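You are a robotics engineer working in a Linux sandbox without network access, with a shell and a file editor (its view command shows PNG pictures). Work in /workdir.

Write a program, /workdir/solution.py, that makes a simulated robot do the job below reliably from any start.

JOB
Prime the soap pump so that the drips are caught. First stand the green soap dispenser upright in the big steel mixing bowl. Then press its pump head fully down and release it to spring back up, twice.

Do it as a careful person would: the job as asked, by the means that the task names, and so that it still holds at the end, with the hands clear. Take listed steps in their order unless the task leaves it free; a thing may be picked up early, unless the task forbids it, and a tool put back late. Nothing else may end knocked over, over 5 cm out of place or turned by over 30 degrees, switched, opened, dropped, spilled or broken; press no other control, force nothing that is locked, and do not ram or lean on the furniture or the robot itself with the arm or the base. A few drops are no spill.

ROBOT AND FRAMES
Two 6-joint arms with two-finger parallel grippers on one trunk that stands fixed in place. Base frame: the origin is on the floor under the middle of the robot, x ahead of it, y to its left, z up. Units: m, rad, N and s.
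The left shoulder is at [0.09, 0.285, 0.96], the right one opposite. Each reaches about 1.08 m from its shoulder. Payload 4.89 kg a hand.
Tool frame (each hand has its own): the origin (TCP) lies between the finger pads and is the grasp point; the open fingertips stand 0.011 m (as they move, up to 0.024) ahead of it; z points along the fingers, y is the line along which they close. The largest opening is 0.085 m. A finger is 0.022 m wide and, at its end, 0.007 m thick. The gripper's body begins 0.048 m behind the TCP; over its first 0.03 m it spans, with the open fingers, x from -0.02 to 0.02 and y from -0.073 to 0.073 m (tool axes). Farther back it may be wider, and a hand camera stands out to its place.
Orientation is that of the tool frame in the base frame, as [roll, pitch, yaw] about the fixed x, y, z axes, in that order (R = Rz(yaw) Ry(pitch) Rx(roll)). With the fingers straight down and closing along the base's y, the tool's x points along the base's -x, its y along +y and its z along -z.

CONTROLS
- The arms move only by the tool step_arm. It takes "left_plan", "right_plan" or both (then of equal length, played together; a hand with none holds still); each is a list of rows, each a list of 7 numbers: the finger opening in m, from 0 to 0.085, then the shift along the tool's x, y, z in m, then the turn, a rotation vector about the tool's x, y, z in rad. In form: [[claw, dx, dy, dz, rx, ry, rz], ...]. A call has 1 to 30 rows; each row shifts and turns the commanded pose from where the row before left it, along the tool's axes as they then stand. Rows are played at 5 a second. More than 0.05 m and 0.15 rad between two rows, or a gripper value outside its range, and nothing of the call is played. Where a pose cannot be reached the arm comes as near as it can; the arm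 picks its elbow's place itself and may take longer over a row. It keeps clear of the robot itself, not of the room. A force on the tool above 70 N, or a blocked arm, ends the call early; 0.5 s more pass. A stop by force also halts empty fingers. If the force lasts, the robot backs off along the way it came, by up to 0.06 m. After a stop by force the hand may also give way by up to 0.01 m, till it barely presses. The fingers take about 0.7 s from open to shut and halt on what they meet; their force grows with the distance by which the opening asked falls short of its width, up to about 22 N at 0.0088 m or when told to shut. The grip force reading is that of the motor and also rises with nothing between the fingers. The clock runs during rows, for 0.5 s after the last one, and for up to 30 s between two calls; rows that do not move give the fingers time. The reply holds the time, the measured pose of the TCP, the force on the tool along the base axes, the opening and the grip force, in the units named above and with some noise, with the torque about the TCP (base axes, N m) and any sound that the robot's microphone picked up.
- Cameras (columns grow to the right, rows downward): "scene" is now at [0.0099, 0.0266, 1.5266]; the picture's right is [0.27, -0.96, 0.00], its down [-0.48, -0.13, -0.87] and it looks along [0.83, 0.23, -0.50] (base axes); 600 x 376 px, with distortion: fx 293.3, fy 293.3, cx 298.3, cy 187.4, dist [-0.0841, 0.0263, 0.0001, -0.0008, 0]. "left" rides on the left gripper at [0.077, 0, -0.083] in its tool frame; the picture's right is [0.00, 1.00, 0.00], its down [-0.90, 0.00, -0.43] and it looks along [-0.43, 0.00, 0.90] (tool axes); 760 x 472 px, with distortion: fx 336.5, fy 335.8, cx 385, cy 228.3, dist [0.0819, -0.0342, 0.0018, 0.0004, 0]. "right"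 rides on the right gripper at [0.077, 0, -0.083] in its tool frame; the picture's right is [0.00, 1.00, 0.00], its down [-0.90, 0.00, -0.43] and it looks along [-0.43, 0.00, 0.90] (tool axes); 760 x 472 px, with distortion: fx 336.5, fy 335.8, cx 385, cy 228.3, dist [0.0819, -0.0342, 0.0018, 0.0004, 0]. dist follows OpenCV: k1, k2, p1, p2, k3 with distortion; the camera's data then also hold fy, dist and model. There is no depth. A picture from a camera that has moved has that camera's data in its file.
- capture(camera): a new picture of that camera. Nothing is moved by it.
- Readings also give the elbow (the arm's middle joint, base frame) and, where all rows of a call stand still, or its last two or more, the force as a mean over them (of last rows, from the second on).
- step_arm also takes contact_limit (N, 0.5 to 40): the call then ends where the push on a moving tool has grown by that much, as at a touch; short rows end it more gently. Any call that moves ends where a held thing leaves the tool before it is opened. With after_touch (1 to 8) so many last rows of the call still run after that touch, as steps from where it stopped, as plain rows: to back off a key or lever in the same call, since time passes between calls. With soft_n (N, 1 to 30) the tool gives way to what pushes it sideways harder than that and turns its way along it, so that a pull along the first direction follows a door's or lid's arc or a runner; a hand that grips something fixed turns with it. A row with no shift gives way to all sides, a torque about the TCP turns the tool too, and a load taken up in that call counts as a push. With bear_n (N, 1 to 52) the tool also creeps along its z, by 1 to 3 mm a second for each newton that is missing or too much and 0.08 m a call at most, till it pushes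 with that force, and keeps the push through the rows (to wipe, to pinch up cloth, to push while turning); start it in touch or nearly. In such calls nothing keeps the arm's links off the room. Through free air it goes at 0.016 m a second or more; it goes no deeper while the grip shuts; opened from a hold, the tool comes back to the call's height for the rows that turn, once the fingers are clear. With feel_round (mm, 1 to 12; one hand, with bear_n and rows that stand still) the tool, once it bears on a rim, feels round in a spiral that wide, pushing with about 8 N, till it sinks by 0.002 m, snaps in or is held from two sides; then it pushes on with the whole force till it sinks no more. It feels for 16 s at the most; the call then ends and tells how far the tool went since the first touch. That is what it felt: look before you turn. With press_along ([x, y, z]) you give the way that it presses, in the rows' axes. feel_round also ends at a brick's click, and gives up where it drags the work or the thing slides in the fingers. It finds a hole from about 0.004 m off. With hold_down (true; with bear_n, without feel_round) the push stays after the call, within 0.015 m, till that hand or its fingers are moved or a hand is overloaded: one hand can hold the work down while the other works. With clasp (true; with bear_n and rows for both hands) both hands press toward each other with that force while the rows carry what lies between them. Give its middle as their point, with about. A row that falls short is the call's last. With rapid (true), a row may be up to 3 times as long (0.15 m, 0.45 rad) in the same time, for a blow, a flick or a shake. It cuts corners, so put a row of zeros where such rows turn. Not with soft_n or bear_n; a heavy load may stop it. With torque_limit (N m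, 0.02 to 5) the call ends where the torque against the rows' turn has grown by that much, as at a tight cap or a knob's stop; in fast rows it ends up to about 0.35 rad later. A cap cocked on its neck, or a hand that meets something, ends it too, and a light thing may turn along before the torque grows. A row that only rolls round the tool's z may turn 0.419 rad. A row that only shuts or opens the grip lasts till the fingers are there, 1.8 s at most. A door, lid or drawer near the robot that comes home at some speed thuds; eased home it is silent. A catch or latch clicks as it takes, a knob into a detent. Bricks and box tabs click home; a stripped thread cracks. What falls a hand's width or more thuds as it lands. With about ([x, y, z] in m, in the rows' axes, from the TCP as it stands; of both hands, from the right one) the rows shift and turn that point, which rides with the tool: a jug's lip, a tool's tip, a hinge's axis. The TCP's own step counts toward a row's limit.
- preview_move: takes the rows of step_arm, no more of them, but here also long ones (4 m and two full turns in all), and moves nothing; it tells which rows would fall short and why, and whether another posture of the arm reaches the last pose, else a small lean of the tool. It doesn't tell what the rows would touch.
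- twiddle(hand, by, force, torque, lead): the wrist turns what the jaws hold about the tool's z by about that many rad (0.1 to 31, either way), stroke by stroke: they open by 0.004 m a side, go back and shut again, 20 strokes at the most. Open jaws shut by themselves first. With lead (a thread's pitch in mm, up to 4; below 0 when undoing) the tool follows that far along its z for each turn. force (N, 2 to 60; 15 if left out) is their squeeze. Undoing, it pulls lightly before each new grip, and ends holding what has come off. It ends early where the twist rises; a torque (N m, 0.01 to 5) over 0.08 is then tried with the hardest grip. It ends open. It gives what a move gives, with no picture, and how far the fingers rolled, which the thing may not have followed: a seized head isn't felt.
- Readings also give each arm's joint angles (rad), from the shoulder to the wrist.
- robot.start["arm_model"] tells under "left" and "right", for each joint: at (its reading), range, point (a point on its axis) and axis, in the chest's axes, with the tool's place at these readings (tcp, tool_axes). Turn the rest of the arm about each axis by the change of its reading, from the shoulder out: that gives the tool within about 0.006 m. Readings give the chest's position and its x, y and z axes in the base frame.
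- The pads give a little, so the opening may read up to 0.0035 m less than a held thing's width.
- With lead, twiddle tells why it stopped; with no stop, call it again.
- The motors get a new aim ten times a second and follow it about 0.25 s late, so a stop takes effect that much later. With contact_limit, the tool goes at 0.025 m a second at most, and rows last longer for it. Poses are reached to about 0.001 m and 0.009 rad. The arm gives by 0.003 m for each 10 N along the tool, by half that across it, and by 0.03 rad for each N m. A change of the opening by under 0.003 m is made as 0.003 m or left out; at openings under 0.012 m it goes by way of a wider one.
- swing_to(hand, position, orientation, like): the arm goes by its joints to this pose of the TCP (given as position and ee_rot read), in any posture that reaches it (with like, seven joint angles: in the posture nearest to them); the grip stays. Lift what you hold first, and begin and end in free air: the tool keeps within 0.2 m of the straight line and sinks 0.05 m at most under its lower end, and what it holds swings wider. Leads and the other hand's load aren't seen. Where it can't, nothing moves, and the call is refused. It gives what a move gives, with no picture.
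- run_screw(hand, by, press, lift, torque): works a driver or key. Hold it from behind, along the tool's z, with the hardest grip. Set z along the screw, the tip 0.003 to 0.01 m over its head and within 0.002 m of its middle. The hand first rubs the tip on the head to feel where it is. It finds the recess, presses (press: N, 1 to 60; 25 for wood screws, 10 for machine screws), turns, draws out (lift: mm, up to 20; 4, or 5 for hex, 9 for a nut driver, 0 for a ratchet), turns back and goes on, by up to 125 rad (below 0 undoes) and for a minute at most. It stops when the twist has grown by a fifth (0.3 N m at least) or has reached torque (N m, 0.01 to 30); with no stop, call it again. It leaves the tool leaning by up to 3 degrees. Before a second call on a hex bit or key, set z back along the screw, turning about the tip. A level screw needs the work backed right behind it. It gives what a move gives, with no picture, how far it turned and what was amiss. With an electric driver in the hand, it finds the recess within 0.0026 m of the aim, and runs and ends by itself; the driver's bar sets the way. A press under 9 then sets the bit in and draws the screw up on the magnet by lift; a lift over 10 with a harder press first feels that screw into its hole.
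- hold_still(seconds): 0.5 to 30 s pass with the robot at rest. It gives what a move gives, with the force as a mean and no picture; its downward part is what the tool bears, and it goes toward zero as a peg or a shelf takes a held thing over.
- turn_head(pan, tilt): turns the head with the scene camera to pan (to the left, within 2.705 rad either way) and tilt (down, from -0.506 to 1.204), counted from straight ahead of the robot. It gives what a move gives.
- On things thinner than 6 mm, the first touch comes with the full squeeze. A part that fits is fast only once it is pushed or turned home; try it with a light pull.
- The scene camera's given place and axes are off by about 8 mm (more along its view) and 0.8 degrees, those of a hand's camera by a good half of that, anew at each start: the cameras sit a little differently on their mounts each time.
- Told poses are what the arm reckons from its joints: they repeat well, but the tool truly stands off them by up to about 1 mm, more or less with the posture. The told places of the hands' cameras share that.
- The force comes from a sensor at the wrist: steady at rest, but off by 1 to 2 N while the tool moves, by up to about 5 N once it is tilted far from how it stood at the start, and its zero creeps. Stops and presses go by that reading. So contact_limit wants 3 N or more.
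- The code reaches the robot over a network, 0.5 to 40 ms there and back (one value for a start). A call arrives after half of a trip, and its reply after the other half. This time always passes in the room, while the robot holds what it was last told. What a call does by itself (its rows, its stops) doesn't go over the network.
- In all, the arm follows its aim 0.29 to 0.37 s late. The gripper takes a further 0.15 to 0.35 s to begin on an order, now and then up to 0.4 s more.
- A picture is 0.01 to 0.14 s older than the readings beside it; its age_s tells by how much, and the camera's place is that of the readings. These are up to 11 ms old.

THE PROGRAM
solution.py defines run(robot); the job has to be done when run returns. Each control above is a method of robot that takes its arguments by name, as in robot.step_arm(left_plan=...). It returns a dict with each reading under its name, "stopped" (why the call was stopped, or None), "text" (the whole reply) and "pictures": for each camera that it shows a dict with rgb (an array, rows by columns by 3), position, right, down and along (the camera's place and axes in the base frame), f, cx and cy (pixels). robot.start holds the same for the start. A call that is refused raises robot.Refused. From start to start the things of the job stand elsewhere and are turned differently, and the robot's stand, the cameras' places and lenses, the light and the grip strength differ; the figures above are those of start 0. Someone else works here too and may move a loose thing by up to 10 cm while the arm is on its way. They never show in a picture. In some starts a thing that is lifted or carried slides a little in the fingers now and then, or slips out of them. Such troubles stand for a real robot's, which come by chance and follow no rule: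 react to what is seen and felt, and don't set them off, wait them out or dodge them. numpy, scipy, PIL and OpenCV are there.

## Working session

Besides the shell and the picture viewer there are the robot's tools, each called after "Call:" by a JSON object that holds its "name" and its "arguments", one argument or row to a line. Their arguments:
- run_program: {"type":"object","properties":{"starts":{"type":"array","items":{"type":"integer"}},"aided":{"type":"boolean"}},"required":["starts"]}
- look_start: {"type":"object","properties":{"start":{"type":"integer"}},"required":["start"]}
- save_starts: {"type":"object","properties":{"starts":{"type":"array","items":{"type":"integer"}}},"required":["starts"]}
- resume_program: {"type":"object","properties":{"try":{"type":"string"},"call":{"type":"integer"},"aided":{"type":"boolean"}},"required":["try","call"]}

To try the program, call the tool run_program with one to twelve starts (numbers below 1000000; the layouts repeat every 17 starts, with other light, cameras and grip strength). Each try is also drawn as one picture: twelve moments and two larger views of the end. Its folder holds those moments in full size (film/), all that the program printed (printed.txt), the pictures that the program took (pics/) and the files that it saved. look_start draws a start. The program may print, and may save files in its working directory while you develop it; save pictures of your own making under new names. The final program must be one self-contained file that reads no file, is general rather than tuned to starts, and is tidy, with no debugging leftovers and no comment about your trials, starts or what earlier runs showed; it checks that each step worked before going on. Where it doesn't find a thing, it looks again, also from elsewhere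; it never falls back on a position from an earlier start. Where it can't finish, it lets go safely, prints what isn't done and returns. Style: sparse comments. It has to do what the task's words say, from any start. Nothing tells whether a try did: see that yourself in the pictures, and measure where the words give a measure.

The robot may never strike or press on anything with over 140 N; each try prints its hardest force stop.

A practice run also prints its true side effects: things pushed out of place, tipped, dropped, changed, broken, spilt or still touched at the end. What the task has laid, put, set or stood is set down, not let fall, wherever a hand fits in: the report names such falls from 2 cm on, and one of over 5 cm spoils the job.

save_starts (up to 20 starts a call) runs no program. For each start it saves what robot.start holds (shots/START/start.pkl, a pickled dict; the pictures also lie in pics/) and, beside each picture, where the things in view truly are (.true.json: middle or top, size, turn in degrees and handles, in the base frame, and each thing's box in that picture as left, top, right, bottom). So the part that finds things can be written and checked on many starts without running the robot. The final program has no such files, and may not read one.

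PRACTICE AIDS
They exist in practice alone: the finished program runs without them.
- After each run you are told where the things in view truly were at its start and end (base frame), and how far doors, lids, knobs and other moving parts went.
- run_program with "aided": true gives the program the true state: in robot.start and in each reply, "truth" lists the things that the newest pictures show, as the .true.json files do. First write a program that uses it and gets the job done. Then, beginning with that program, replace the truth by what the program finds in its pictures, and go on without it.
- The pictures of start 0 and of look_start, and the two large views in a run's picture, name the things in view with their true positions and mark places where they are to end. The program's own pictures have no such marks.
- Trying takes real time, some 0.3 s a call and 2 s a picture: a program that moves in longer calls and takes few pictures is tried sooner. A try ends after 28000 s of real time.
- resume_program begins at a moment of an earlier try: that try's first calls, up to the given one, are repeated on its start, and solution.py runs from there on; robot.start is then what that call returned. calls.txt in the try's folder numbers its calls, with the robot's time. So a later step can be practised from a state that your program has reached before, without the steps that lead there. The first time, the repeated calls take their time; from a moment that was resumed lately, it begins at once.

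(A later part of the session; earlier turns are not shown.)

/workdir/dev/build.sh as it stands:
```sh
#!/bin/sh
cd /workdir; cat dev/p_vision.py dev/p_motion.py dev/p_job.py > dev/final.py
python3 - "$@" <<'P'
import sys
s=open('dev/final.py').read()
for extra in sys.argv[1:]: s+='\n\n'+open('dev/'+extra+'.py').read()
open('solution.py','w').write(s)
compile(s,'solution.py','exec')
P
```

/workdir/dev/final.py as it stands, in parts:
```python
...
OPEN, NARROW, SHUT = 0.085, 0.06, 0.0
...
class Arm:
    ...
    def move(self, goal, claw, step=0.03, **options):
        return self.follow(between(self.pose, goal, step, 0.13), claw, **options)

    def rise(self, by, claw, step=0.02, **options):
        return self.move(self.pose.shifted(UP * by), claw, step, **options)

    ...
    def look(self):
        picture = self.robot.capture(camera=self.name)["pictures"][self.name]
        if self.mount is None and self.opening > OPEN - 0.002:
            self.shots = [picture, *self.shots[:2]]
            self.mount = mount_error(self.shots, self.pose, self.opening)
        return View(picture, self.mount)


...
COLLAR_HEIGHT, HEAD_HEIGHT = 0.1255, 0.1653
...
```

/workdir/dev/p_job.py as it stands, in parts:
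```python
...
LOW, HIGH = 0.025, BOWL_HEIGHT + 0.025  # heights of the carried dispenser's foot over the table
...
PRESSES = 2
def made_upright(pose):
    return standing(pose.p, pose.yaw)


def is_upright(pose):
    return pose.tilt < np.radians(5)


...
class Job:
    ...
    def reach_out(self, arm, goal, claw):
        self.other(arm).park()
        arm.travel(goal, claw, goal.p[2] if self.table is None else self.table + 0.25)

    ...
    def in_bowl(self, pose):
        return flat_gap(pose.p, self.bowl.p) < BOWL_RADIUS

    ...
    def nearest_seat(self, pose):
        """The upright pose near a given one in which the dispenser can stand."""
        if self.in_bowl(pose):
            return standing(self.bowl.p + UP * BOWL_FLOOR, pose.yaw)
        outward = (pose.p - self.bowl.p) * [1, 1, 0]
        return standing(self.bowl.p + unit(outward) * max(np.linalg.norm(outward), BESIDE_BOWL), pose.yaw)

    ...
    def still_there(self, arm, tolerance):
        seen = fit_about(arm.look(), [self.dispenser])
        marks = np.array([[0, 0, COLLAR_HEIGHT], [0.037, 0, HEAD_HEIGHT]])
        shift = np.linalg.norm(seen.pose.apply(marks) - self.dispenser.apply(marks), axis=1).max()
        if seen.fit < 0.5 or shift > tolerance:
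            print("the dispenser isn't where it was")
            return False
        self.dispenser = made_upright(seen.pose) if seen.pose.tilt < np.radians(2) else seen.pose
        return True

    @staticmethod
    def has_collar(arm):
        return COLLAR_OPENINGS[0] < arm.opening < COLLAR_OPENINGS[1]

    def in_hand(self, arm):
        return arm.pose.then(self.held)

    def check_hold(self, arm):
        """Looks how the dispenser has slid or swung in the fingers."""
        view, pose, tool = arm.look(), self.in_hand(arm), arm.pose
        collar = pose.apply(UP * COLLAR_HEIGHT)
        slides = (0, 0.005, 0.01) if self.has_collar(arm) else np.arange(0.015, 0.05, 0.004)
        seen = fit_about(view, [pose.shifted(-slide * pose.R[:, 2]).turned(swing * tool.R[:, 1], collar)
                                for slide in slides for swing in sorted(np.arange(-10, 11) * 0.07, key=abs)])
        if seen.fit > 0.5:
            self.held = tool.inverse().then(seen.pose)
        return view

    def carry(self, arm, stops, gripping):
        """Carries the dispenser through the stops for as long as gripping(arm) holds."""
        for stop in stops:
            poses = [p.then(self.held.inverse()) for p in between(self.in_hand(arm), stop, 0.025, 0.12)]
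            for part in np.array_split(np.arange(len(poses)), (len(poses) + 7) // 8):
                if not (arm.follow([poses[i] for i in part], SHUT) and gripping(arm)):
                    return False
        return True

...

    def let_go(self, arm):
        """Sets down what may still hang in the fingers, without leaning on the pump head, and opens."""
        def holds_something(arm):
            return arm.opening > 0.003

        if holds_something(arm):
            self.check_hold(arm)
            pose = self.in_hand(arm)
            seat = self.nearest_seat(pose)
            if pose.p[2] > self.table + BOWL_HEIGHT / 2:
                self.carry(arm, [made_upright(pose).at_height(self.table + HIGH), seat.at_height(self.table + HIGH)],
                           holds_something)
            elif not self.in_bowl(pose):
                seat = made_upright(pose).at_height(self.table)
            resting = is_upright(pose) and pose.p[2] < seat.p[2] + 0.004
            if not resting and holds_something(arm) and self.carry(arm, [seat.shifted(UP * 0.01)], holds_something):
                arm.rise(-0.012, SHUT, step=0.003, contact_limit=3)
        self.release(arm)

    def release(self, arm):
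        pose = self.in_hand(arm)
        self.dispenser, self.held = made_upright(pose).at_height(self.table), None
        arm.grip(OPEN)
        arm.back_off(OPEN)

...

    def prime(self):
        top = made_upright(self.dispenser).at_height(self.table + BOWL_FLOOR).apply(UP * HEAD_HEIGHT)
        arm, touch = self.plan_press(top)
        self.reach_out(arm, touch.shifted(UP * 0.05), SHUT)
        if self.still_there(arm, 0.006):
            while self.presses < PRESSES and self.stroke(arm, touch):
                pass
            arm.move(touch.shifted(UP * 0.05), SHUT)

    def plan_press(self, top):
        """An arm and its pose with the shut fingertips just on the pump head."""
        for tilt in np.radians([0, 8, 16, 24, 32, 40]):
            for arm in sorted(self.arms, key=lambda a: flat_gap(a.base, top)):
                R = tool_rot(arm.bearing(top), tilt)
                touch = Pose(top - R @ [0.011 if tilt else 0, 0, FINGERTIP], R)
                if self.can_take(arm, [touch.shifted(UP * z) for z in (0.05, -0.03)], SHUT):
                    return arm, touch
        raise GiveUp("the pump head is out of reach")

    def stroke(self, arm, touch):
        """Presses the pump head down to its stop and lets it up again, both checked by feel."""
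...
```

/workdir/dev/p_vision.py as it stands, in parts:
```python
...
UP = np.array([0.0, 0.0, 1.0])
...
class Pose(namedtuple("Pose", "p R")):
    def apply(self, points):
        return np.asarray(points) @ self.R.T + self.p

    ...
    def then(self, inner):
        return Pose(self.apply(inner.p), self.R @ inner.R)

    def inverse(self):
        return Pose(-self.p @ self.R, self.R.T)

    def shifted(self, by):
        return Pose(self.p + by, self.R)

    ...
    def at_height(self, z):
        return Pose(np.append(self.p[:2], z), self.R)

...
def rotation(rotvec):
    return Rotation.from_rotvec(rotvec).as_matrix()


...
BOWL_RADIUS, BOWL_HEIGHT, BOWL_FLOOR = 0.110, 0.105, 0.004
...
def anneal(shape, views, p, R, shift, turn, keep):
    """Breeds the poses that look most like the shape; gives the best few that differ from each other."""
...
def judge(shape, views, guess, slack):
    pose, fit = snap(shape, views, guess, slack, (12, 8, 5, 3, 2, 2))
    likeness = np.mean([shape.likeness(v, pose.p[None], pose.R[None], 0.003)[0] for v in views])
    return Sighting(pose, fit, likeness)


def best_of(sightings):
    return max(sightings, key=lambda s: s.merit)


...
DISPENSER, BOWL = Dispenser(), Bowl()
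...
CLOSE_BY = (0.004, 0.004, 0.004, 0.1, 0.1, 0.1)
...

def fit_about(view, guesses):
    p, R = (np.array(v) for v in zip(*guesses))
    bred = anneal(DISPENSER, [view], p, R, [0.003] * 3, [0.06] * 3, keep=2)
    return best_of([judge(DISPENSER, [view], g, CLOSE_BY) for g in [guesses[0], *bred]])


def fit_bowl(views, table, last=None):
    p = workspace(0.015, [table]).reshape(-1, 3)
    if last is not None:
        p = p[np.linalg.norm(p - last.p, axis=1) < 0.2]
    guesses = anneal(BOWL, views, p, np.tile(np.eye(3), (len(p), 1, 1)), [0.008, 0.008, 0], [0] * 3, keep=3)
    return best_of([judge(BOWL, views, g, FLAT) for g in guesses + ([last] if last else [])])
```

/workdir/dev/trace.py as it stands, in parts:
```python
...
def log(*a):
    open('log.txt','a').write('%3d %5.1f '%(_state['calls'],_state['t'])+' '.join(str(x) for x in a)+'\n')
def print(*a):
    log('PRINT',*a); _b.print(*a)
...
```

```bash
cd /workdir; cut -c1-170 runs/010_start3/log.txt
```

```text
  1   1.2 > survey 0
  4   7.1        truth scene ([0.935, -0.263, 0.818], -157.0, 0) None
  5   7.1        truth left ([0.935, -0.263, 0.818], -157.0, 0) None
  5   7.1    mount_error -> [0.001 -0.008 -0.002 y0 t0] 
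  6   7.1        truth right ([0.935, -0.263, 0.818], -157.0, 0) None
  6   7.1    mount_error -> [-0.002 0.001 -0.005 y0 t0] 
  6   7.1    survey -> ([ 0.928 -0.264  0.84 ],[ 0.952 -0.264  0.75 ]) 
  6   7.1 > inspect [ 0.928 -0.264  0.84 ]
  8  11.0        truth right ([0.935, -0.263, 0.818], -157.0, 0) None
  8  11.0    fit_standing -> S([0.934 -0.263 0.752 y22 t0] fit0.88 like1.46) 
  8  11.0    recognise -> S([0.934 -0.263 0.752 y22 t0] fit0.88 like1.46) 
  8  11.0    fit_bowl -> S([0.851 0.256 0.752 y0 t0] fit0.78 like0.66) 
  8  11.0    inspect -> True 
  8  11.0 > move_dispenser
  8  11.0 > pick_up right [-0.006 0.000 0.131 y0 t130]
 10  14.2        truth right ([0.935, -0.263, 0.818], -157.0, 0) None
 10  14.2    fit_about -> S([0.936 -0.263 0.751 y22 t0] fit0.89 like1.37) 
 13  19.8        truth right ([0.935, -0.263, 0.818], -157.0, 0) None
 13  19.8    fit_about -> S([0.937 -0.262 0.751 y25 t0] fit0.73 like0.83) 
 14  22.6        step r 5 [0.9303, -0.265, 0.8807] F [3.2, -1.2, -1.0] o 0.0308 
 14  22.6    pick_up -> True 
 14  22.6 > carry right ([0.937 -0.262 0.777 y25 t0])
 15  24.1        step r 4 [0.9305, -0.2648, 0.9067] F [3.6, -0.9, -4.1] o 0.0308 
 15  24.1    carry -> True 
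 16  24.1        truth right ([0.935, -0.263, 0.844], -158.0, 0) None
 16  24.1    fit_about -> S([0.937 -0.262 0.776 y24 t0] fit0.74 like0.72) 
 17  24.1        truth left ([0.935, -0.263, 0.844], -158.0, 0) None
 17  24.1    fit_bowl -> S([0.848 0.258 0.752 y0 t0] fit0.91 like0.46) 
 17  24.1 > carry right ([0.877 0.086 0.777 y24 t0],[0.877 0.086 0.882 y24 t0],[0.848 0.258 0.882 y24 t0])
 18  27.1        step r 10 [0.8983, -0.0791, 0.907] F [3.7, -0.5, -3.8] o 0.0308 
 19  29.6        step r 9 [0.8701, 0.0834, 0.9094] F [4.2, -2.4, 2.2] o 0.0229 
 19  29.6    carry -> False 
 19  29.6 PRINT the dispenser slipped
 19  29.6 > let_go right
 20  29.6        truth right ([0.878, 0.064, 0.821], -158.0, 14) ([0.849, 0.26, 0.802], 0)
 20  29.6    fit_about -> S([0.922 0.082 0.771 y30 t16] fit0.24 like1.01) 
 20  29.6 > carry right ([0.877 0.085 0.762 y24 t0])
 21  31.0        step r 3 [0.8695, 0.0829, 0.909] F [0.7, -1.4, 27.0] o 0.0229 
 21  31.0    carry -> True 
 22  32.2        step r 7 [0.8708, 0.0833, 0.9093] F [3.9, -2.3, 1.8] o 0.0229 stopped in row 3 (right hand): the force on the tool changed by as much as 
 22  32.2 > release right
 24  36.3 > inspect [0.879 0.086 0.812]
 27  44.3        truth left ([0.881, 0.048, 0.818], -159.0, 0) ([0.849, 0.26, 0.802], 0)
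 27  44.3    fit_standing -> S([0.879 0.050 0.752 y21 t0] fit0.76 like1.57) 
 27  44.3    recognise -> S([0.881 0.049 0.750 y21 t0] fit0.82 like1.58) 
 28  44.3        truth right ([0.881, 0.048, 0.818], -159.0, 0) ([0.849, 0.26, 0.802], 0)
 28  44.3    fit_bowl -> S([0.849 0.260 0.750 y0 t0] fit0.89 like0.48) 
 28  44.3    inspect -> True 
 28  44.3 > move_dispenser
 28  44.3 > pick_up left [-0.003 0.000 0.133 y0 t160]
 30  47.4        truth left ([0.881, 0.048, 0.818], -159.0, 0) ([0.849, 0.26, 0.802], 0)
 30  47.4    fit_about -> S([0.882 0.048 0.750 y21 t0] fit0.91 like1.60) 
 33  52.9        truth left ([0.881, 0.048, 0.818], -159.0, 0) ([0.849, 0.26, 0.802], 0)
 33  52.9    fit_about -> S([0.882 0.048 0.749 y22 t0] fit0.86 like1.29) 
 34  55.7        step l 5 [0.8803, 0.0471, 0.883] F [0.7, 0.8, 0.7] o 0.0308 
 34  55.7    pick_up -> True 
 34  55.7 > carry left ([0.882 0.048 0.775 y22 t0])
 35  57.2        step l 4 [0.8802, 0.0472, 0.908] F [0.8, -0.3, -2.8] o 0.0308 
 35  57.2    carry -> True 
 36  57.2        truth left ([0.881, 0.048, 0.844], -159.0, 0) ([0.849, 0.26, 0.802], 0)
 36  57.2    fit_about -> S([0.882 0.048 0.775 y21 t0] fit0.81 like1.19) 
 37  57.2        truth right ([0.881, 0.048, 0.844], -159.0, 0) ([0.849, 0.26, 0.802], 0)
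 37  57.2    fit_bowl -> S([0.851 0.263 0.749 y0 t0] fit0.84 like0.43) 
 37  57.2 > carry left ([0.876 0.090 0.777 y21 t0],[0.876 0.090 0.882 y21 t0],[0.851 0.264 0.882 y21 t0])
 38  59.0        step l 4 [0.8739, 0.0896, 0.9097] F [0.8, 0.0, -2.2] o 0.0308 
 39  61.0        step l 7 [0.8746, 0.0898, 1.0156] F [0.3, -0.7, -2.4] o 0.0308 
 40  63.7        step l 10 [0.8502, 0.2636, 1.0151] F [1.0, -0.7, -2.1] o 0.0308 
 40  63.7    carry -> True 
 41  63.7        truth left ([0.851, 0.264, 0.951], -159.0, 0) ([0.849, 0.26, 0.802], 0)
 41  63.7    fit_about -> S([0.852 0.265 0.882 y21 t0] fit0.72 like1.07) 
 42  63.7        truth right ([0.851, 0.264, 0.951], -159.0, 0) ([0.849, 0.26, 0.802], 0)
 42  63.7    fit_bowl -> S([0.851 0.260 0.750 y0 t0] fit0.84 like0.47) 
 42  63.7 > carry left ([0.851 0.259 0.882 y21 t0])
 43  65.3        step l 3 [0.8497, 0.2584, 1.0153] F [1.1, 0.4, -2.4] o 0.0308 
 43  65.3    carry -> True 
 43  65.3 > lower left [0.851 0.259 0.753 y21 t0]
 43  65.3 > carry left ([0.851 0.259 0.765 y21 t0])
 44  67.4        step l 7 [0.8485, 0.2589, 0.8984] F [0.8, 0.0, -1.8] o 0.0308 
 44  67.4    carry -> True 
 45  69.1        step l 8 [0.8492, 0.2591, 0.887] F [0.7, -0.6, -1.8] o 0.0308 stopped in row 6 (left hand): the force on the tool changed by as much as w
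 45  69.1    lower -> True 
 45  69.1 > release left
 47  73.5 > inspect [0.851 0.259 0.812]
 49  76.0        truth left ([0.85, 0.259, 0.822], -159.0, 0) ([0.849, 0.26, 0.802], 0)
 49  76.0    fit_standing -> S([0.849 0.259 0.754 y21 t0] fit0.77 like1.17) 
 49  76.0    recognise -> S([0.849 0.259 0.754 y21 t0] fit0.78 like1.17) 
 50  76.0        truth right ([0.85, 0.259, 0.822], -159.0, 0) ([0.849, 0.26, 0.802], 0)
 50  76.0    fit_bowl -> S([0.850 0.260 0.750 y0 t0] fit0.96 like0.75) 
 50  76.0    inspect -> True 
 50  76.0 > prime
 50  76.0    plan_press -> (left,[0.849 0.259 0.945 y0 t180]) 
 51  78.5        step l 7 [0.8489, 0.2589, 0.9955] F [-0.7, 0.1, -0.3] o 0.0 
 52  78.5        truth left ([0.85, 0.259, 0.822], -159.0, 0) ([0.849, 0.26, 0.802], 0)
 52  78.5    fit_about -> S([0.850 0.259 0.754 y22 t0] fit0.92 like1.23) 
 53  80.7        step l 7 [0.8494, 0.2588, 0.9536] F [-0.6, -0.5, 0.2] o 0.0 
 54  82.6        step l 6 [0.8496, 0.2587, 0.9399] F [-1.2, -0.7, 3.9] o 0.0 
 55  84.4        step l 6 [0.8497, 0.2583, 0.931] F [-2.5, 0.2, 12.7] o 0.0 
 56  85.7        step l 3 [0.8501, 0.2583, 0.9293] F [-2.9, 0.6, 15.5] o 0.0 
 57  87.0        step l 3 [0.8498, 0.2583, 0.9292] F [-1.7, 0.7, 20.5] o 0.0 
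 57  87.0 PRINT press 1: down 16 mm to the stop, 20 N
 58  89.1        step l 7 [0.8499, 0.2582, 0.9397] F [-0.5, -0.2, 2.8] o 0.0 
 59  91.0        step l 6 [0.8497, 0.2584, 0.958] F [-0.7, -0.5, -0.3] o 0.0 
 60  92.0    stroke -> True 
 61  93.3        step l 3 [0.8488, 0.2593, 0.9531] F [-0.8, 0.0, 0.2] o 0.0 
 62  95.1        step l 6 [0.8489, 0.2592, 0.9397] F [-1.1, -0.3, 4.1] o 0.0 
 63  97.0        step l 6 [0.8493, 0.2593, 0.9309] F [-2.5, -0.4, 13.1] o 0.0 
 64  98.3        step l 3 [0.8497, 0.259, 0.9291] F [-2.4, -0.2, 15.8] o 0.0 
 65  99.6        step l 3 [0.8499, 0.2589, 0.929] F [-2.4, -0.1, 22.1] o 0.0 
 65  99.6 PRINT press 2: down 16 mm to the stop, 22 N
 66 101.7        step l 7 [0.8492, 0.2593, 0.9399] F [-0.2, 0.4, 2.3] o 0.0 
 67 103.5        step l 6 [0.8491, 0.2591, 0.9569] F [-0.6, 0.0, -0.5] o 0.0 
 68 104.6    stroke -> True 
 69 106.0        step l 4 [0.8493, 0.2593, 0.9958] F [-0.8, -0.4, -0.4] o 0.0 
 69 106.0 > inspect [0.85  0.259 0.814]
 71 108.1        truth left ([0.85, 0.259, 0.822], -159.0, 0) ([0.849, 0.26, 0.802], 0)
 71 108.1    fit_standing -> S([0.850 0.259 0.754 y21 t0] fit0.75 like1.18) 
 71 108.1    recognise -> S([0.850 0.258 0.754 y21 t0] fit0.76 like1.18) 
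 72 108.1        truth right ([0.85, 0.259, 0.822], -159.0, 0) ([0.849, 0.26, 0.802], 0)
 72 108.1    fit_bowl -> S([0.850 0.259 0.750 y0 t0] fit0.95 like0.74) 
 72 108.1    inspect -> True 
 73 111.9 cpu 3.9
```

View /workdir/runs/010_start3/film.png

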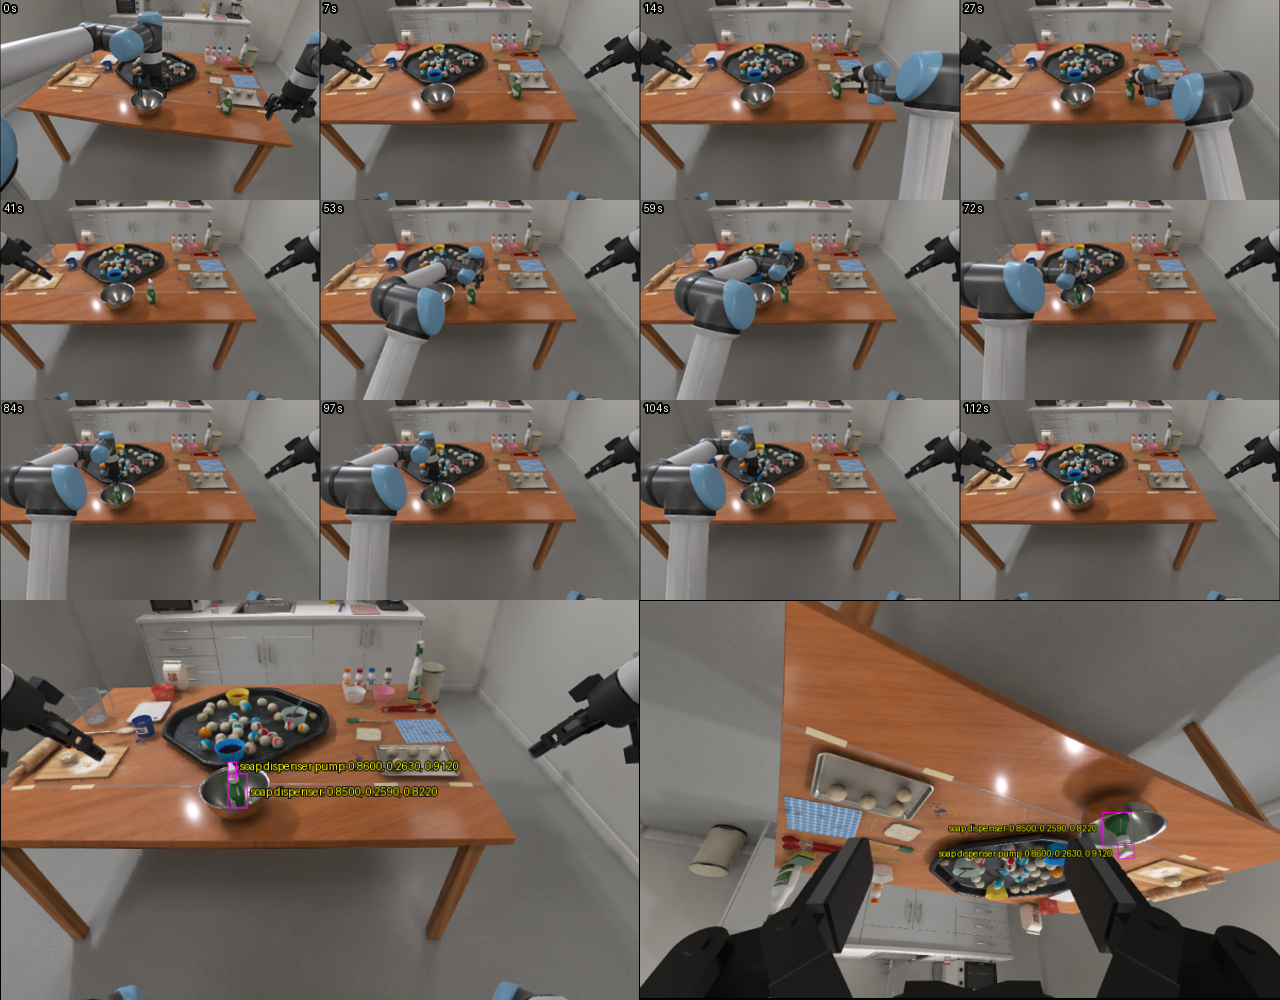

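```bash
cd /workdir; python3 - <<'E'
s=open('dev/p_vision.py').read()
a=s.index("def fit_about"); b=s.index("def fit_bowl")
s=s[:a]+'''def fit_about(view, guess, pivot=None, swing=0.0, slide=0.0):
    """Fits the dispenser near a guess, from which it may have swung about a pivot and slid along its axis."""
    rng = np.random.default_rng(0)
    pivot, count = (guess.p, 1) if pivot is None else (pivot, 2500)
    turns = rotation(rng.normal(size=(count, 3)) * swing * rng.random((count, 1)))
    feet = guess.p + rng.normal(size=(count, 1)) * slide * guess.R[:, 2]
    p = pivot + np.einsum("nij,nj->ni", turns, feet - pivot)
    bred = anneal(DISPENSER, [view], p, turns @ guess.R, [0.003] * 3, [0.06] * 3, keep=3)
    return best_of([judge(DISPENSER, [view], g, CLOSE_BY) for g in [guess, *bred]])


'''+s[b:]
open('dev/p_vision.py','w').write(s)
s=open('dev/p_job.py').read()
s=s.replace("fit_about(arm.look(), [self.dispenser])","fit_about(arm.look(), self.dispenser)")
a=s.index("    def check_hold"); b=s.index("    def carry(")
s=s[:a]+'''    def check_hold(self, arm):
        """Looks how the dispenser has slid or swung in the fingers."""
        view, tool = arm.look(), arm.pose
        seen = fit_about(view, self.in_hand(arm), tool.apply([0, 0, 0.008]), swing=0.3, slide=0.006)
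        if seen.fit > 0.5:
            self.held = tool.inverse().then(seen.pose)
        return view

'''+s[b:]
a=s.index("    def let_go"); b=s.index("    def release")
s=s[:a]+'''    def let_go(self, arm):
        """Sets down what may still hang in the fingers, without leaning on the pump head, and opens."""
        if self.has_anything(arm) and not self.has_collar(arm):
            self.held = self.held.shifted((COLLAR_HEIGHT - HEAD_HEIGHT + 0.012) * self.held.R[:, 2])
        if self.has_anything(arm):
            self.check_hold(arm)
            pose = self.in_hand(arm)
            aloft = pose.p[2] > self.table + BOWL_HEIGHT / 2
            seat = self.nearest_seat(pose) if aloft or self.in_bowl(pose) else made_upright(pose).at_height(self.table)
            if not is_upright(pose) or pose.p[2] > seat.p[2] + 0.004:
                height = max(pose.p[2], self.table + HIGH if aloft else seat.p[2] + 0.008)
                self.carry(arm, [made_upright(pose).at_height(height), seat.at_height(height)], self.has_anything)
            for _ in range(3):
                drop = self.in_hand(arm).p[2] - seat.p[2]
                if self.has_anything(arm) and drop > 0.004:
                    arm.rise(-drop - 0.002, SHUT, step=0.004, contact_limit=4)
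        self.release(arm)

'''+s[b:]
s=s.replace('''    def in_hand(self, arm):''','''    @staticmethod
    def has_anything(arm):
        return arm.opening > 0.003

    def in_hand(self, arm):''')
a=s.index("    def prime"); b=s.index("    def plan_press")
s=s[:a]+'''    def prime(self):
        planned = self.dispenser.apply(UP * HEAD_HEIGHT)
        arm, touch = self.plan_press(planned)
        self.reach_out(arm, touch.shifted(UP * 0.05), SHUT)
        if self.still_there(arm, 0.01):
            touch = touch.shifted(self.dispenser.apply(UP * HEAD_HEIGHT) - planned)
            while self.presses < PRESSES and self.stroke(arm, touch):
                pass
            arm.move(touch.shifted(UP * 0.05), SHUT)

'''+s[b:]
open('dev/p_job.py','w').write(s)
E
cat > dev/sumlog.py <<'E'
import sys,glob,re
for d in sorted(glob.glob('/workdir/runs/%s_start*'%sys.argv[1]),key=lambda d:int(d.split('start')[1])):
    L=open(d+'/log.txt').read().splitlines()
    fits={}
    for l in L:
        m=re.search(r'(recognise|fit_about|fit_bowl) -> S\(.* fit([\d.]+) like(-?[\d.]+)',l)
        if m: fits.setdefault(m[1],[]).append(float(m[2]))
    picks=[re.search(r'pick_up (\w)\w+ \[.* t(\d+)\]',l) for l in L if '> pick_up' in l]
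    F=max([abs(float(x)) for l in L for m in [re.search(r' F \[(.*?)\]',l)] if m for x in m[1].split(',')] or [0])
    print(d.split('/')[-1],'picks',' '.join('%s%d'%(m[1],180-int(m[2])) for m in picks),'| surveys',sum('> survey' in l for l in L),'| minfit',' '.join('%s %.2f'%(k[-5:],min(v)) for k,v in fits.items()),'| F%.0f'%F,'relay' if any('goal_on_table -> [' in l for l in L) else '',L[-1].split()[-1],'TB' if any('Traceback' in l for l in L) else '', 'nomount' if any('mount_error -> None' in l for l in L) else '')
E
dev/build.sh trace
```

```text
(no output)
```

Call:
{"name": "run_program", "arguments": {
  "starts": [0,2,5,6,7,8,9,10,11,14,15,20],
  "aided": true
}}

```text
start 0: the program ran to its end; ended at 78 s after 52 calls; force stops 0; side effects: none; picture: runs/011_start0/film.png
truly, at the start (base frame, m): soap dispenser middle [0.933, 0.02, 0.818], turned 95.0 degrees; mixing bowl top [0.954, 0.262, 0.754], turned 98.0 degrees; soap dispenser pump middle [0.934, 0.01, 0.908], slid to -0.0 (shut 0.0, open 0.013)
truly, at the end (base frame, m): soap dispenser middle [0.956, 0.263, 0.822], turned 95.0 degrees; soap dispenser pump middle [0.956, 0.253, 0.912], slid to -0.0 (shut 0.0, open 0.013)
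truly, parts that move: soap dispenser pump slides from 0 (shut) to 13 (open) mm: -0 at the start, -0 to 13 on the way, -0 at the end
press 1: down 14 mm to the stop, 17 N
press 2: down 14 mm to the stop, 22 N

start 2: the program ran to its end; ended at 127 s after 84 calls; force stops 0; side effects: none; picture: runs/011_start2/film.png
truly, at the start (base frame, m): soap dispenser middle [0.947, -0.163, 0.818], turned -131.0 degrees; mixing bowl top [0.854, 0.288, 0.754], turned -50.0 degrees; soap dispenser pump middle [0.953, -0.156, 0.908], slid to -0.0 (shut 0.0, open 0.013)
truly, at the end (base frame, m): soap dispenser middle [0.854, 0.287, 0.822], turned 151.0 degrees; soap dispenser pump middle [0.863, 0.282, 0.912], slid to -0.0 (shut 0.0, open 0.013)
truly, parts that move: soap dispenser pump slides from 0 (shut) to 13 (open) mm: -0 at the start, -0 to 13 on the way, -0 at the end
the dispenser slipped
press 1: down 16 mm to the stop, 22 N
press 2: down 15 mm to the stop, 18 N

start 5: the program ran to its end; ended at 117 s after 79 calls; force stops 0; side effects: none; picture: runs/011_start5/film.png
truly, at the start (base frame, m): soap dispenser middle [0.9, -0.282, 0.818], turned 0.0 degrees; mixing bowl top [0.787, 0.188, 0.754], turned 10.0 degrees; soap dispenser pump middle [0.89, -0.282, 0.908], slid to -0.0 (shut 0.0, open 0.013); steel mixing bowl middle [0.787, 0.188, 0.802], turned 10.0 degrees
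truly, at the end (base frame, m): soap dispenser middle [0.789, 0.187, 0.822], turned 0.0 degrees; soap dispenser pump middle [0.779, 0.187, 0.912], slid to -0.0 (shut 0.0, open 0.013)
truly, parts that move: soap dispenser pump slides from 0 (shut) to 13 (open) mm: -0 at the start, -0 to 13 on the way, -0 at the end
the dispenser slipped
the dispenser slipped
press 1: down 13 mm to the stop, 21 N
press 2: down 13 mm to the stop, 21 N

start 6: the program ran to its end; ended at 86 s after 53 calls; force stops 0; side effects: none; picture: runs/011_start6/film.png
truly, at the start (base frame, m): soap dispenser middle [0.904, -0.273, 0.818], turned -126.0 degrees; mixing bowl top [0.832, 0.287, 0.754], turned -54.0 degrees; soap dispenser pump middle [0.91, -0.265, 0.908], slid to -0.0 (shut 0.0, open 0.013)
truly, at the end (base frame, m): soap dispenser middle [0.834, 0.288, 0.822], turned -126.0 degrees; soap dispenser pump middle [0.84, 0.296, 0.912], slid to -0.0 (shut 0.0, open 0.013)
truly, parts that move: soap dispenser pump slides from 0 (shut) to 13 (open) mm: -0 at the start, -0 to 13 on the way, -0 at the end
press 1: down 14 mm to the stop, 18 N
press 2: down 14 mm to the stop, 18 N

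start 7: the program ran to its end; ended at 105 s after 68 calls; force stops 0; side effects: none; picture: runs/011_start7/film.png
truly, at the start (base frame, m): soap dispenser middle [0.831, -0.059, 0.818], turned -74.0 degrees; mixing bowl top [0.813, 0.208, 0.754], turned 77.0 degrees; soap dispenser pump middle [0.828, -0.05, 0.908], slid to -0.0 (shut 0.0, open 0.013)
truly, at the end (base frame, m): soap dispenser middle [0.814, 0.207, 0.822], turned -83.0 degrees; soap dispenser pump middle [0.813, 0.217, 0.912], slid to -0.0 (shut 0.0, open 0.013)
truly, parts that move: soap dispenser pump slides from 0 (shut) to 13 (open) mm: -0 at the start, -0 to 13 on the way, -0 at the end
the dispenser slipped
press 1: down 16 mm to the stop, 19 N
press 2: down 16 mm to the stop, 22 N

start 8: the program ran to its end; ended at 108 s after 68 calls; force stops 0; side effects: none; picture: runs/011_start8/film.png
truly, at the start (base frame, m): soap dispenser middle [0.892, -0.326, 0.818], turned 149.0 degrees; mixing bowl top [0.859, 0.155, 0.754], turned 90.0 degrees; soap dispenser pump middle [0.9, -0.331, 0.908], slid to -0.0 (shut 0.0, open 0.013)
truly, at the end (base frame, m): soap dispenser middle [0.86, 0.154, 0.822], turned -165.0 degrees; soap dispenser pump middle [0.87, 0.156, 0.912], slid to -0.0 (shut 0.0, open 0.013)
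truly, parts that move: soap dispenser pump slides from 0 (shut) to 13 (open) mm: -0 at the start, -0 to 13 on the way, -0 at the end
the dispenser slipped
press 1: down 13 mm to the stop, 19 N
press 2: down 13 mm to the stop, 19 N

start 9: the program ran to its end; ended at 112 s after 72 calls; force stops 0; side effects: none; picture: runs/011_start9/film.png
truly, at the start (base frame, m): soap dispenser middle [0.952, -0.156, 0.818], turned 81.0 degrees; soap dispenser pump middle [0.95, -0.166, 0.908], slid to -0.0 (shut 0.0, open 0.013)
truly, at the end (base frame, m): soap dispenser middle [0.956, 0.297, 0.822], turned 6.0 degrees; soap dispenser pump middle [0.947, 0.296, 0.912], slid to -0.0 (shut 0.0, open 0.013)
truly, parts that move: soap dispenser pump slides from 0 (shut) to 13 (open) mm: -0 at the start, -0 to 13 on the way, -0 at the end
press 1: down 14 mm to the stop, 18 N
press 2: down 14 mm to the stop, 20 N

start 10: the program ran to its end; ended at 170 s after 99 calls; force stops 0; side effects: none; picture: runs/011_start10/film.png
truly, at the start (base frame, m): soap dispenser middle [0.784, -0.188, 0.818], turned 72.0 degrees; mixing bowl top [0.847, 0.221, 0.754], turned 6.0 degrees; soap dispenser pump middle [0.781, -0.197, 0.908], slid to -0.0 (shut 0.0, open 0.013)
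truly, at the end (base frame, m): soap dispenser middle [0.847, 0.218, 0.822], turned 73.0 degrees; soap dispenser pump middle [0.844, 0.209, 0.912], slid to -0.0 (shut 0.0, open 0.013)
truly, parts that move: soap dispenser pump slides from 0 (shut) to 13 (open) mm: -0 at the start, -0 to 13 on the way, -0 at the end
the dispenser slipped
the dispenser slipped
the dispenser slipped
press 1: down 15 mm to the stop, 18 N
press 2: down 15 mm to the stop, 19 N

start 11: the program ran to its end; ended at 103 s after 67 calls; force stops 0; side effects: none; picture: runs/011_start11/film.png
truly, at the start (base frame, m): soap dispenser middle [0.837, -0.257, 0.818], turned -163.0 degrees; mixing bowl top [0.854, 0.235, 0.754], turned -50.0 degrees; soap dispenser pump middle [0.846, -0.254, 0.908], slid to -0.0 (shut 0.0, open 0.013); steel mixing bowl middle [0.854, 0.235, 0.802], turned -50.0 degrees
truly, at the end (base frame, m): soap dispenser middle [0.854, 0.235, 0.822], turned -156.0 degrees; soap dispenser pump middle [0.863, 0.239, 0.912], slid to -0.0 (shut 0.0, open 0.013)
truly, parts that move: soap dispenser pump slides from 0 (shut) to 13 (open) mm: -0 at the start, -0 to 13 on the way, -0 at the end
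the dispenser slipped
press 1: down 14 mm to the stop, 17 N
press 2: down 14 mm to the stop, 18 N

start 14: the program ran to its end; ended at 88 s after 57 calls; force stops 0; side effects: none; picture: runs/011_start14/film.png
truly, at the start (base frame, m): soap dispenser middle [0.792, -0.086, 0.818], turned 93.0 degrees; soap dispenser pump middle [0.793, -0.096, 0.908], slid to -0.0 (shut 0.0, open 0.013)
truly, at the end (base frame, m): soap dispenser middle [0.936, 0.313, 0.822], turned 103.0 degrees; mixing bowl top [0.922, 0.303, 0.754], turned -148.0 degrees; soap dispenser pump middle [0.938, 0.303, 0.912], slid to -0.0 (shut 0.0, open 0.013)
truly, parts that move: soap dispenser pump slides from 0 (shut) to 13 (open) mm: -0 at the start, -0 to 13 on the way, -0 at the end
press 1: down 16 mm to the stop, 20 N
press 2: down 16 mm to the stop, 19 N

start 15: the program ran to its end; ended at 100 s after 70 calls; force stops 0; side effects: none; picture: runs/011_start15/film.png
truly, at the start (base frame, m): soap dispenser middle [0.879, 0.055, 0.818], turned 167.0 degrees; mixing bowl top [0.842, 0.363, 0.754], turned 26.0 degrees; soap dispenser pump middle [0.889, 0.053, 0.908], slid to -0.0 (shut 0.0, open 0.013); steel mixing bowl middle [0.842, 0.363, 0.802], turned 26.0 degrees
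truly, at the end (base frame, m): soap dispenser middle [0.844, 0.361, 0.822], turned 164.0 degrees; soap dispenser pump middle [0.854, 0.359, 0.912], slid to -0.0 (shut 0.0, open 0.013)
truly, parts that move: soap dispenser pump slides from 0 (shut) to 13 (open) mm: -0 at the start, -0 to 13 on the way, -0 at the end
the dispenser slipped
press 1: down 13 mm to the stop, 18 N
press 2: down 13 mm to the stop, 19 N

start 20: the program ran to its end; ended at 84 s after 54 calls; force stops 0; side effects: none; picture: runs/011_start20/film.png
truly, at the start (base frame, m): soap dispenser middle [0.935, -0.263, 0.818], turned -158.0 degrees; mixing bowl top [0.849, 0.26, 0.754], turned -44.0 degrees; soap dispenser pump middle [0.944, -0.259, 0.908], slid to -0.0 (shut 0.0, open 0.013); steel mixing bowl middle [0.849, 0.26, 0.802], turned -44.0 degrees
truly, at the end (base frame, m): soap dispenser middle [0.849, 0.258, 0.822], turned -149.0 degrees; soap dispenser pump middle [0.858, 0.263, 0.912], slid to -0.0 (shut 0.0, open 0.013)
truly, parts that move: soap dispenser pump slides from 0 (shut) to 13 (open) mm: -0 at the start, -0 to 13 on the way, -0 at the end
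press 1: down 15 mm to the stop, 20 N
press 2: down 14 mm to the stop, 20 N
```

```bash
cd /workdir; python3 dev/sumlog.py 011
```

```text
011_start0 picks l30 | surveys 1 | minfit gnise 0.87 _bowl 0.70 about 0.74 | F22  3.1  
011_start2 picks r20 r20 l20 | surveys 1 | minfit gnise 0.82 _bowl 0.65 about 0.74 | F22 relay 6.0  
011_start5 picks r20 r30 r30 | surveys 1 | minfit gnise 0.80 _bowl 0.55 about 0.71 | F21  5.3  
011_start6 picks r50 | surveys 1 | minfit gnise 0.85 _bowl 0.72 about 0.71 | F18  3.4  
011_start7 picks l20 l20 | surveys 1 | minfit gnise 0.77 _bowl 0.82 about 0.83 | F22  4.4  
011_start8 picks r30 r30 | surveys 1 | minfit gnise 0.66 _bowl 0.80 about 0.73 | F19  5.7  
011_start9 picks r20 l20 | surveys 1 | minfit gnise 0.78 _bowl 0.79 about 0.73 | F21 relay 4.5  
011_start10 picks l30 l30 l30 l20 | surveys 1 | minfit gnise 0.83 _bowl 0.71 about 0.78 | F19  6.6  
011_start11 picks r50 r50 | surveys 1 | minfit gnise 0.78 _bowl 0.68 about 0.63 | F19  4.3  
011_start14 picks l20 | surveys 1 | minfit gnise 0.61 _bowl 0.52 about 0.73 | F20  4.0  
011_start15 picks l20 l20 | surveys 1 | minfit gnise 0.90 _bowl 0.64 about 0.74 | F18  4.7  
011_start20 picks r50 | surveys 1 | minfit gnise 0.81 _bowl 0.76 about 0.40 | F20  3.1  
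```

```bash
cd /workdir; for s in 2 5 7 8 10 11 15; do echo "== $s"; grep -B4 -A9 "slipped" runs/011_start$s/log.txt | grep -E "step|truth|> carry|fit_about|release" | cut -c1-150 | sed 's/  */ /g; s/(\[0.[0-9, .]*\], 0) *$//' ; done | head -90
```

```text
== 2
 14 22.0 > carry right ([0.947 -0.163 0.775 y49 t0])
 15 23.4 step r 4 [0.9448, -0.1649, 0.9089] F [-1.4, 0.0, 2.1] o 0.0216 
 16 23.4 truth right ([0.947, -0.163, 0.818], -131.0, 0) None
 16 23.4 fit_about -> S([0.946 -0.163 0.750 y49 t0] fit0.74 like1.10) 
 16 23.4 > release right
 20 30.9 truth right ([0.947, -0.163, 0.818], -131.0, 0) None
 21 30.9 truth left ([0.947, -0.163, 0.818], -131.0, 0) None
== 5
 14 20.9 > carry right ([0.898 -0.282 0.775 y-179 t0])
 15 22.3 step r 4 [0.8945, -0.2825, 0.9089] F [-0.8, -0.7, 0.4] o 0.0216 
 16 22.3 truth right ([0.902, -0.282, 0.819], 0.0, 0) None
 16 22.3 fit_about -> S([0.900 -0.282 0.751 y-180 t0] fit0.77 like1.34) 
 16 22.3 > release right
 20 28.7 truth right ([0.902, -0.282, 0.818], 0.0, 0) None
 21 28.7 truth left ([0.902, -0.282, 0.818], 0.0, 0) None
 27 39.2 > carry right ([0.901 -0.282 0.776 y-179 t0])
 28 40.4 step r 4 [0.8966, -0.282, 0.9088] F [-1.9, -0.2, 1.3] o 0.0216 stopped in row 4 (right hand): the held thing left the tool; the comma
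 29 40.4 truth right ([0.903, -0.282, 0.819], 0.0, 0) None
 29 40.4 fit_about -> S([0.901 -0.282 0.750 y-180 t1] fit0.75 like1.36) 
 29 40.4 > release right
 33 46.6 truth right ([0.903, -0.282, 0.818], 0.0, 0) None
 34 46.6 truth left ([0.903, -0.282, 0.818], 0.0, 0) None
== 7
 18 28.4 > carry left ([0.826 0.033 0.774 y106 t0],[0.826 0.033 0.879 y106 t0],[0.817 0.207 0.879 y106 t0])
 19 30.3 step l 6 [0.8257, 0.0264, 0.9074] F [-0.2, 1.1, 0.2] o 0.0 stopped in row 4 (left hand): the held thing left the tool; the commanded 
 19 30.3 > release left
 23 37.5 truth left ([0.828, -0.055, 0.818], -84.0, 0) 
 24 37.5 truth right ([0.828, -0.055, 0.818], -84.0, 0) 
== 8
 17 23.7 > carry right ([0.869 -0.019 0.774 y19 t0],[0.869 -0.019 0.879 y19 t0],[0.855 0.156 0.879 y19 t0])
 18 26.7 step r 9 [0.8749, -0.1595, 0.9092] F [0.9, -2.4, 3.6] o 0.022 
 19 26.7 truth right ([0.888, -0.164, 0.819], 175.0, 3) 
 19 26.7 fit_about -> S([0.888 -0.167 0.750 y-6 t3] fit0.88 like1.21) 
 19 26.7 > release right
 23 34.6 truth right ([0.889, -0.167, 0.818], 175.0, 0) 
 24 34.6 truth left ([0.889, -0.167, 0.818], 175.0, 0) 
== 10
 15 26.7 > carry left ([0.783 -0.189 0.776 y-109 t0])
 16 28.1 step l 4 [0.7846, -0.1853, 0.9096] F [0.2, 2.2, 1.4] o 0.0228 
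 17 28.1 truth left ([0.784, -0.188, 0.819], 76.0, 0) 
 17 28.1 fit_about -> S([0.783 -0.189 0.749 y-107 t1] fit0.82 like1.60) 
 17 28.1 > release left
 22 40.2 truth right ([0.784, -0.188, 0.818], 76.0, 0) None
 23 40.2 truth left ([0.784, -0.188, 0.818], 76.0, 0) None
 33 57.3 > carry left ([0.823 0.050 0.776 y-105 t0],[0.823 0.050 0.881 y-105 t0],[0.852 0.223 0.881 y-105 t0])
 34 59.2 step l 7 [0.803, -0.0667, 0.9087] F [0.5, 1.6, 0.1] o 0.0 stopped in row 6 (left hand): the held thing left the tool; the commanded p
 34 59.2 > release left
 39 71.2 truth right ([0.794, -0.13, 0.818], 78.0, 0) 
 40 71.2 truth left ([0.794, -0.13, 0.818], 78.0, 0) 
 47 87.5 > carry left ([0.793 -0.131 0.776 y-102 t0])
 48 88.7 step l 4 [0.7945, -0.128, 0.9093] F [0.1, 1.6, 2.2] o 0.0216 stopped in row 4 (left hand): the held thing left the tool; the commande
 49 88.7 truth left ([0.793, -0.13, 0.819], 78.0, 1) 
 49 88.7 fit_about -> S([0.792 -0.130 0.750 y-101 t0] fit0.78 like1.55) 
 49 88.7 > release left
 54 101.1 truth right ([0.793, -0.13, 0.818], 78.0, 0) 
 55 101.1 truth left ([0.793, -0.13, 0.818], 78.0, 0) 
== 11
 15 23.0 > carry right ([0.837 -0.257 0.775 y17 t0])
 16 24.4 step r 4 [0.8311, -0.2581, 0.9064] F [-2.3, 1.5, -2.5] o 0.0221 
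 17 24.4 truth right ([0.837, -0.256, 0.819], -162.0, 1) None
 17 24.4 fit_about -> S([0.835 -0.255 0.750 y17 t2] fit0.71 like0.72) 
 17 24.4 > release right
 21 31.3 truth right ([0.837, -0.255, 0.818], -162.0, 0) None
 22 31.3 truth left ([0.837, -0.255, 0.818], -162.0, 0) None
== 15
 17 23.8 > carry left ([0.868 0.200 0.775 y-14 t0],[0.868 0.200 0.880 y-14 t0],[0.852 0.374 0.880 y-14 t0])
 18 26.5 step l 8 [0.8684, 0.1997, 0.9109] F [0.7, -3.4, 5.8] o 0.0236 
 19 26.5 truth left ([0.876, 0.177, 0.821], 168.0, 13) 
 19 26.5 fit_about -> S([0.877 0.160 0.755 y-13 t14] fit0.84 like1.24) 
 19 26.5 > carry left ([0.877 0.160 0.758 y-13 t0],[0.877 0.160 0.758 y-13 t0])
 20 28.4 step l 4 [0.868, 0.1618, 0.9152] F [0.0, -0.2, -2.5] o 0.0232 
 21 29.7 step l 3 [0.8695, 0.1621, 0.9186] F [-0.7, -0.6, -2.4] o 0.0232 
 22 31.3 step l 5 [0.869, 0.1622, 0.9118] F [-1.0, -0.9, -0.6] o 0.0232 stopped in row 5 (left hand): the force on the tool changed by as much
 22 31.3 > release left
```

```bash
cd /workdir; grep -E "fit_|truth|carry left|lower|recog" runs/011_start14/log.txt | cut -c1-150| sed 's/  */ /g'; grep -B2 "fit0.40" runs/011_start20/log.txt;  grep -B4 "recognise.*fit0.66" runs/011_start8/log.txt; ls runs/011_start14/pics
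```

```text
 4 6.8 truth scene ([0.792, -0.086, 0.818], 93.0, 0) None
 5 6.8 truth left ([0.792, -0.086, 0.818], 93.0, 0) None
 6 6.8 truth right ([0.792, -0.086, 0.818], 93.0, 0) None
 8 10.6 truth right ([0.792, -0.086, 0.818], 93.0, 0) None
 8 10.6 fit_standing -> S([0.796 -0.084 0.746 y-86 t0] fit0.90 like1.51) 
 8 10.6 recognise -> S([0.796 -0.084 0.746 y-86 t0] fit0.90 like1.51) 
 8 10.6 fit_bowl -> S([0.921 0.298 0.747 y0 t0] fit0.90 like0.22) 
 11 18.6 truth left ([0.792, -0.086, 0.818], 93.0, 0) ([0.921, 0.299, 0.802], 0)
 11 18.6 fit_about -> S([0.791 -0.085 0.749 y-87 t0] fit0.87 like1.73) 
 14 23.7 truth left ([0.792, -0.086, 0.818], 93.0, 0) ([0.921, 0.299, 0.802], 0)
 14 23.7 fit_about -> S([0.791 -0.085 0.750 y-87 t1] fit0.78 like1.31) 
 15 26.2 > carry left ([0.791 -0.085 0.772 y-87 t0])
 17 27.5 truth left ([0.791, -0.086, 0.84], 93.0, 0) ([0.921, 0.299, 0.802], 0)
 17 27.5 fit_about -> S([0.791 -0.086 0.771 y-87 t1] fit0.78 like1.13) 
 18 27.5 truth right ([0.791, -0.086, 0.84], 93.0, 0) ([0.921, 0.299, 0.802], 0)
 18 27.5 fit_bowl -> S([0.935 0.321 0.746 y0 t0] fit0.66 like0.20) 
 18 27.5 > carry left ([0.876 0.156 0.771 y-77 t0],[0.876 0.156 0.876 y-77 t0],[0.935 0.321 0.876 y-77 t0])
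 23 36.5 truth left ([0.935, 0.322, 0.945], 103.0, 1) ([0.921, 0.299, 0.802], 0)
 23 36.5 fit_about -> S([0.934 0.321 0.876 y-77 t0] fit0.73 like1.08) 
 24 36.5 truth right ([0.935, 0.322, 0.945], 103.0, 1) ([0.921, 0.299, 0.802], 0)
 24 36.5 fit_bowl -> S([0.935 0.320 0.747 y0 t0] fit0.68 like0.13) 
 24 36.5 > carry left ([0.935 0.320 0.876 y-77 t0])
 25 38.2 > lower left [0.935 0.320 0.751 y-77 t0]
 25 38.2 > carry left ([0.935 0.320 0.763 y-77 t0])
 27 41.6 lower -> True 
 31 49.0 truth left ([0.936, 0.313, 0.822], 103.0, 0) ([0.922, 0.303, 0.802], 0)
 31 49.0 fit_standing -> S([0.938 0.312 0.750 y-76 t0] fit0.65 like1.15) 
 31 49.0 recognise -> S([0.936 0.313 0.752 y-77 t0] fit0.80 like1.15) 
 32 49.0 truth right ([0.936, 0.313, 0.822], 103.0, 0) ([0.922, 0.303, 0.802], 0)
 32 49.0 fit_bowl -> S([0.941 0.321 0.746 y0 t0] fit0.52 like0.02) 
 34 51.2 truth left ([0.936, 0.313, 0.822], 103.0, 0) ([0.922, 0.303, 0.802], 0)
 34 51.2 fit_about -> S([0.934 0.313 0.756 y-77 t0] fit0.94 like1.04) 
 53 80.0 truth left ([0.936, 0.313, 0.822], 103.0, 0) ([0.922, 0.303, 0.802], 0)
 53 80.0 fit_standing -> S([0.938 0.312 0.749 y-77 t0] fit0.61 like1.14) 
 53 80.0 fit_fallen -> S([0.950 0.275 0.758 y119 t77] fit0.32 like1.15) 
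 53 80.0 recognise -> S([0.938 0.312 0.749 y-77 t0] fit0.61 like1.14) 
 55 83.5 truth left ([0.936, 0.313, 0.822], 103.0, 0) ([0.922, 0.303, 0.802], 0)
 55 83.5 fit_standing -> S([0.938 0.315 0.750 y-73 t0] fit0.63 like1.12) 
 55 83.5 recognise -> S([0.937 0.314 0.752 y-75 t0] fit0.82 like1.11) 
 56 83.5 truth right ([0.936, 0.313, 0.822], 103.0, 0) ([0.922, 0.303, 0.802], 0)
 56 83.5 fit_bowl -> S([0.923 0.309 0.743 y0 t0] fit0.76 like-0.04) 
 22  34.6    carry -> True 
 23  34.6        truth right ([0.849, 0.256, 0.942], -149.0, 1) ([0.849, 0.26, 0.802], 0)
 23  34.6    fit_about -> S([0.873 0.259 0.884 y14 t16] fit0.40 like0.96) 
 64 101.1 > inspect [0.859 0.155 0.813]
 66 103.2        truth left ([0.86, 0.154, 0.822], -165.0, 0) ([0.859, 0.155, 0.802], 0)
 66 103.2    fit_standing -> S([0.862 0.154 0.752 y14 t0] fit0.66 like1.18) 
 66 103.2    fit_fallen -> S([0.884 0.123 0.759 y-153 t68] fit0.25 like1.25) 
 66 103.2    recognise -> S([0.862 0.154 0.752 y14 t0] fit0.66 like1.18) 
000_left.json
000_left.png
000_right.json
000_right.png
000_scene.json
000_scene.png
005_scene.json
005_scene.png
006_left.json
006_left.png
007_right.json
007_right.png
009_right.json
009_right.png
013_left.json
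013_left.png
017_left.json
017_left.png
021_left.json
021_left.png
022_right.json
022_right.png
028_left.json
028_left.png
029_right.json
029_right.png
039_left.json
039_left.png
040_right.json
040_right.png
042_left.json
042_left.png
066_left.json
066_left.png
068_left.json
068_left.png
069_right.json
069_right.png
```

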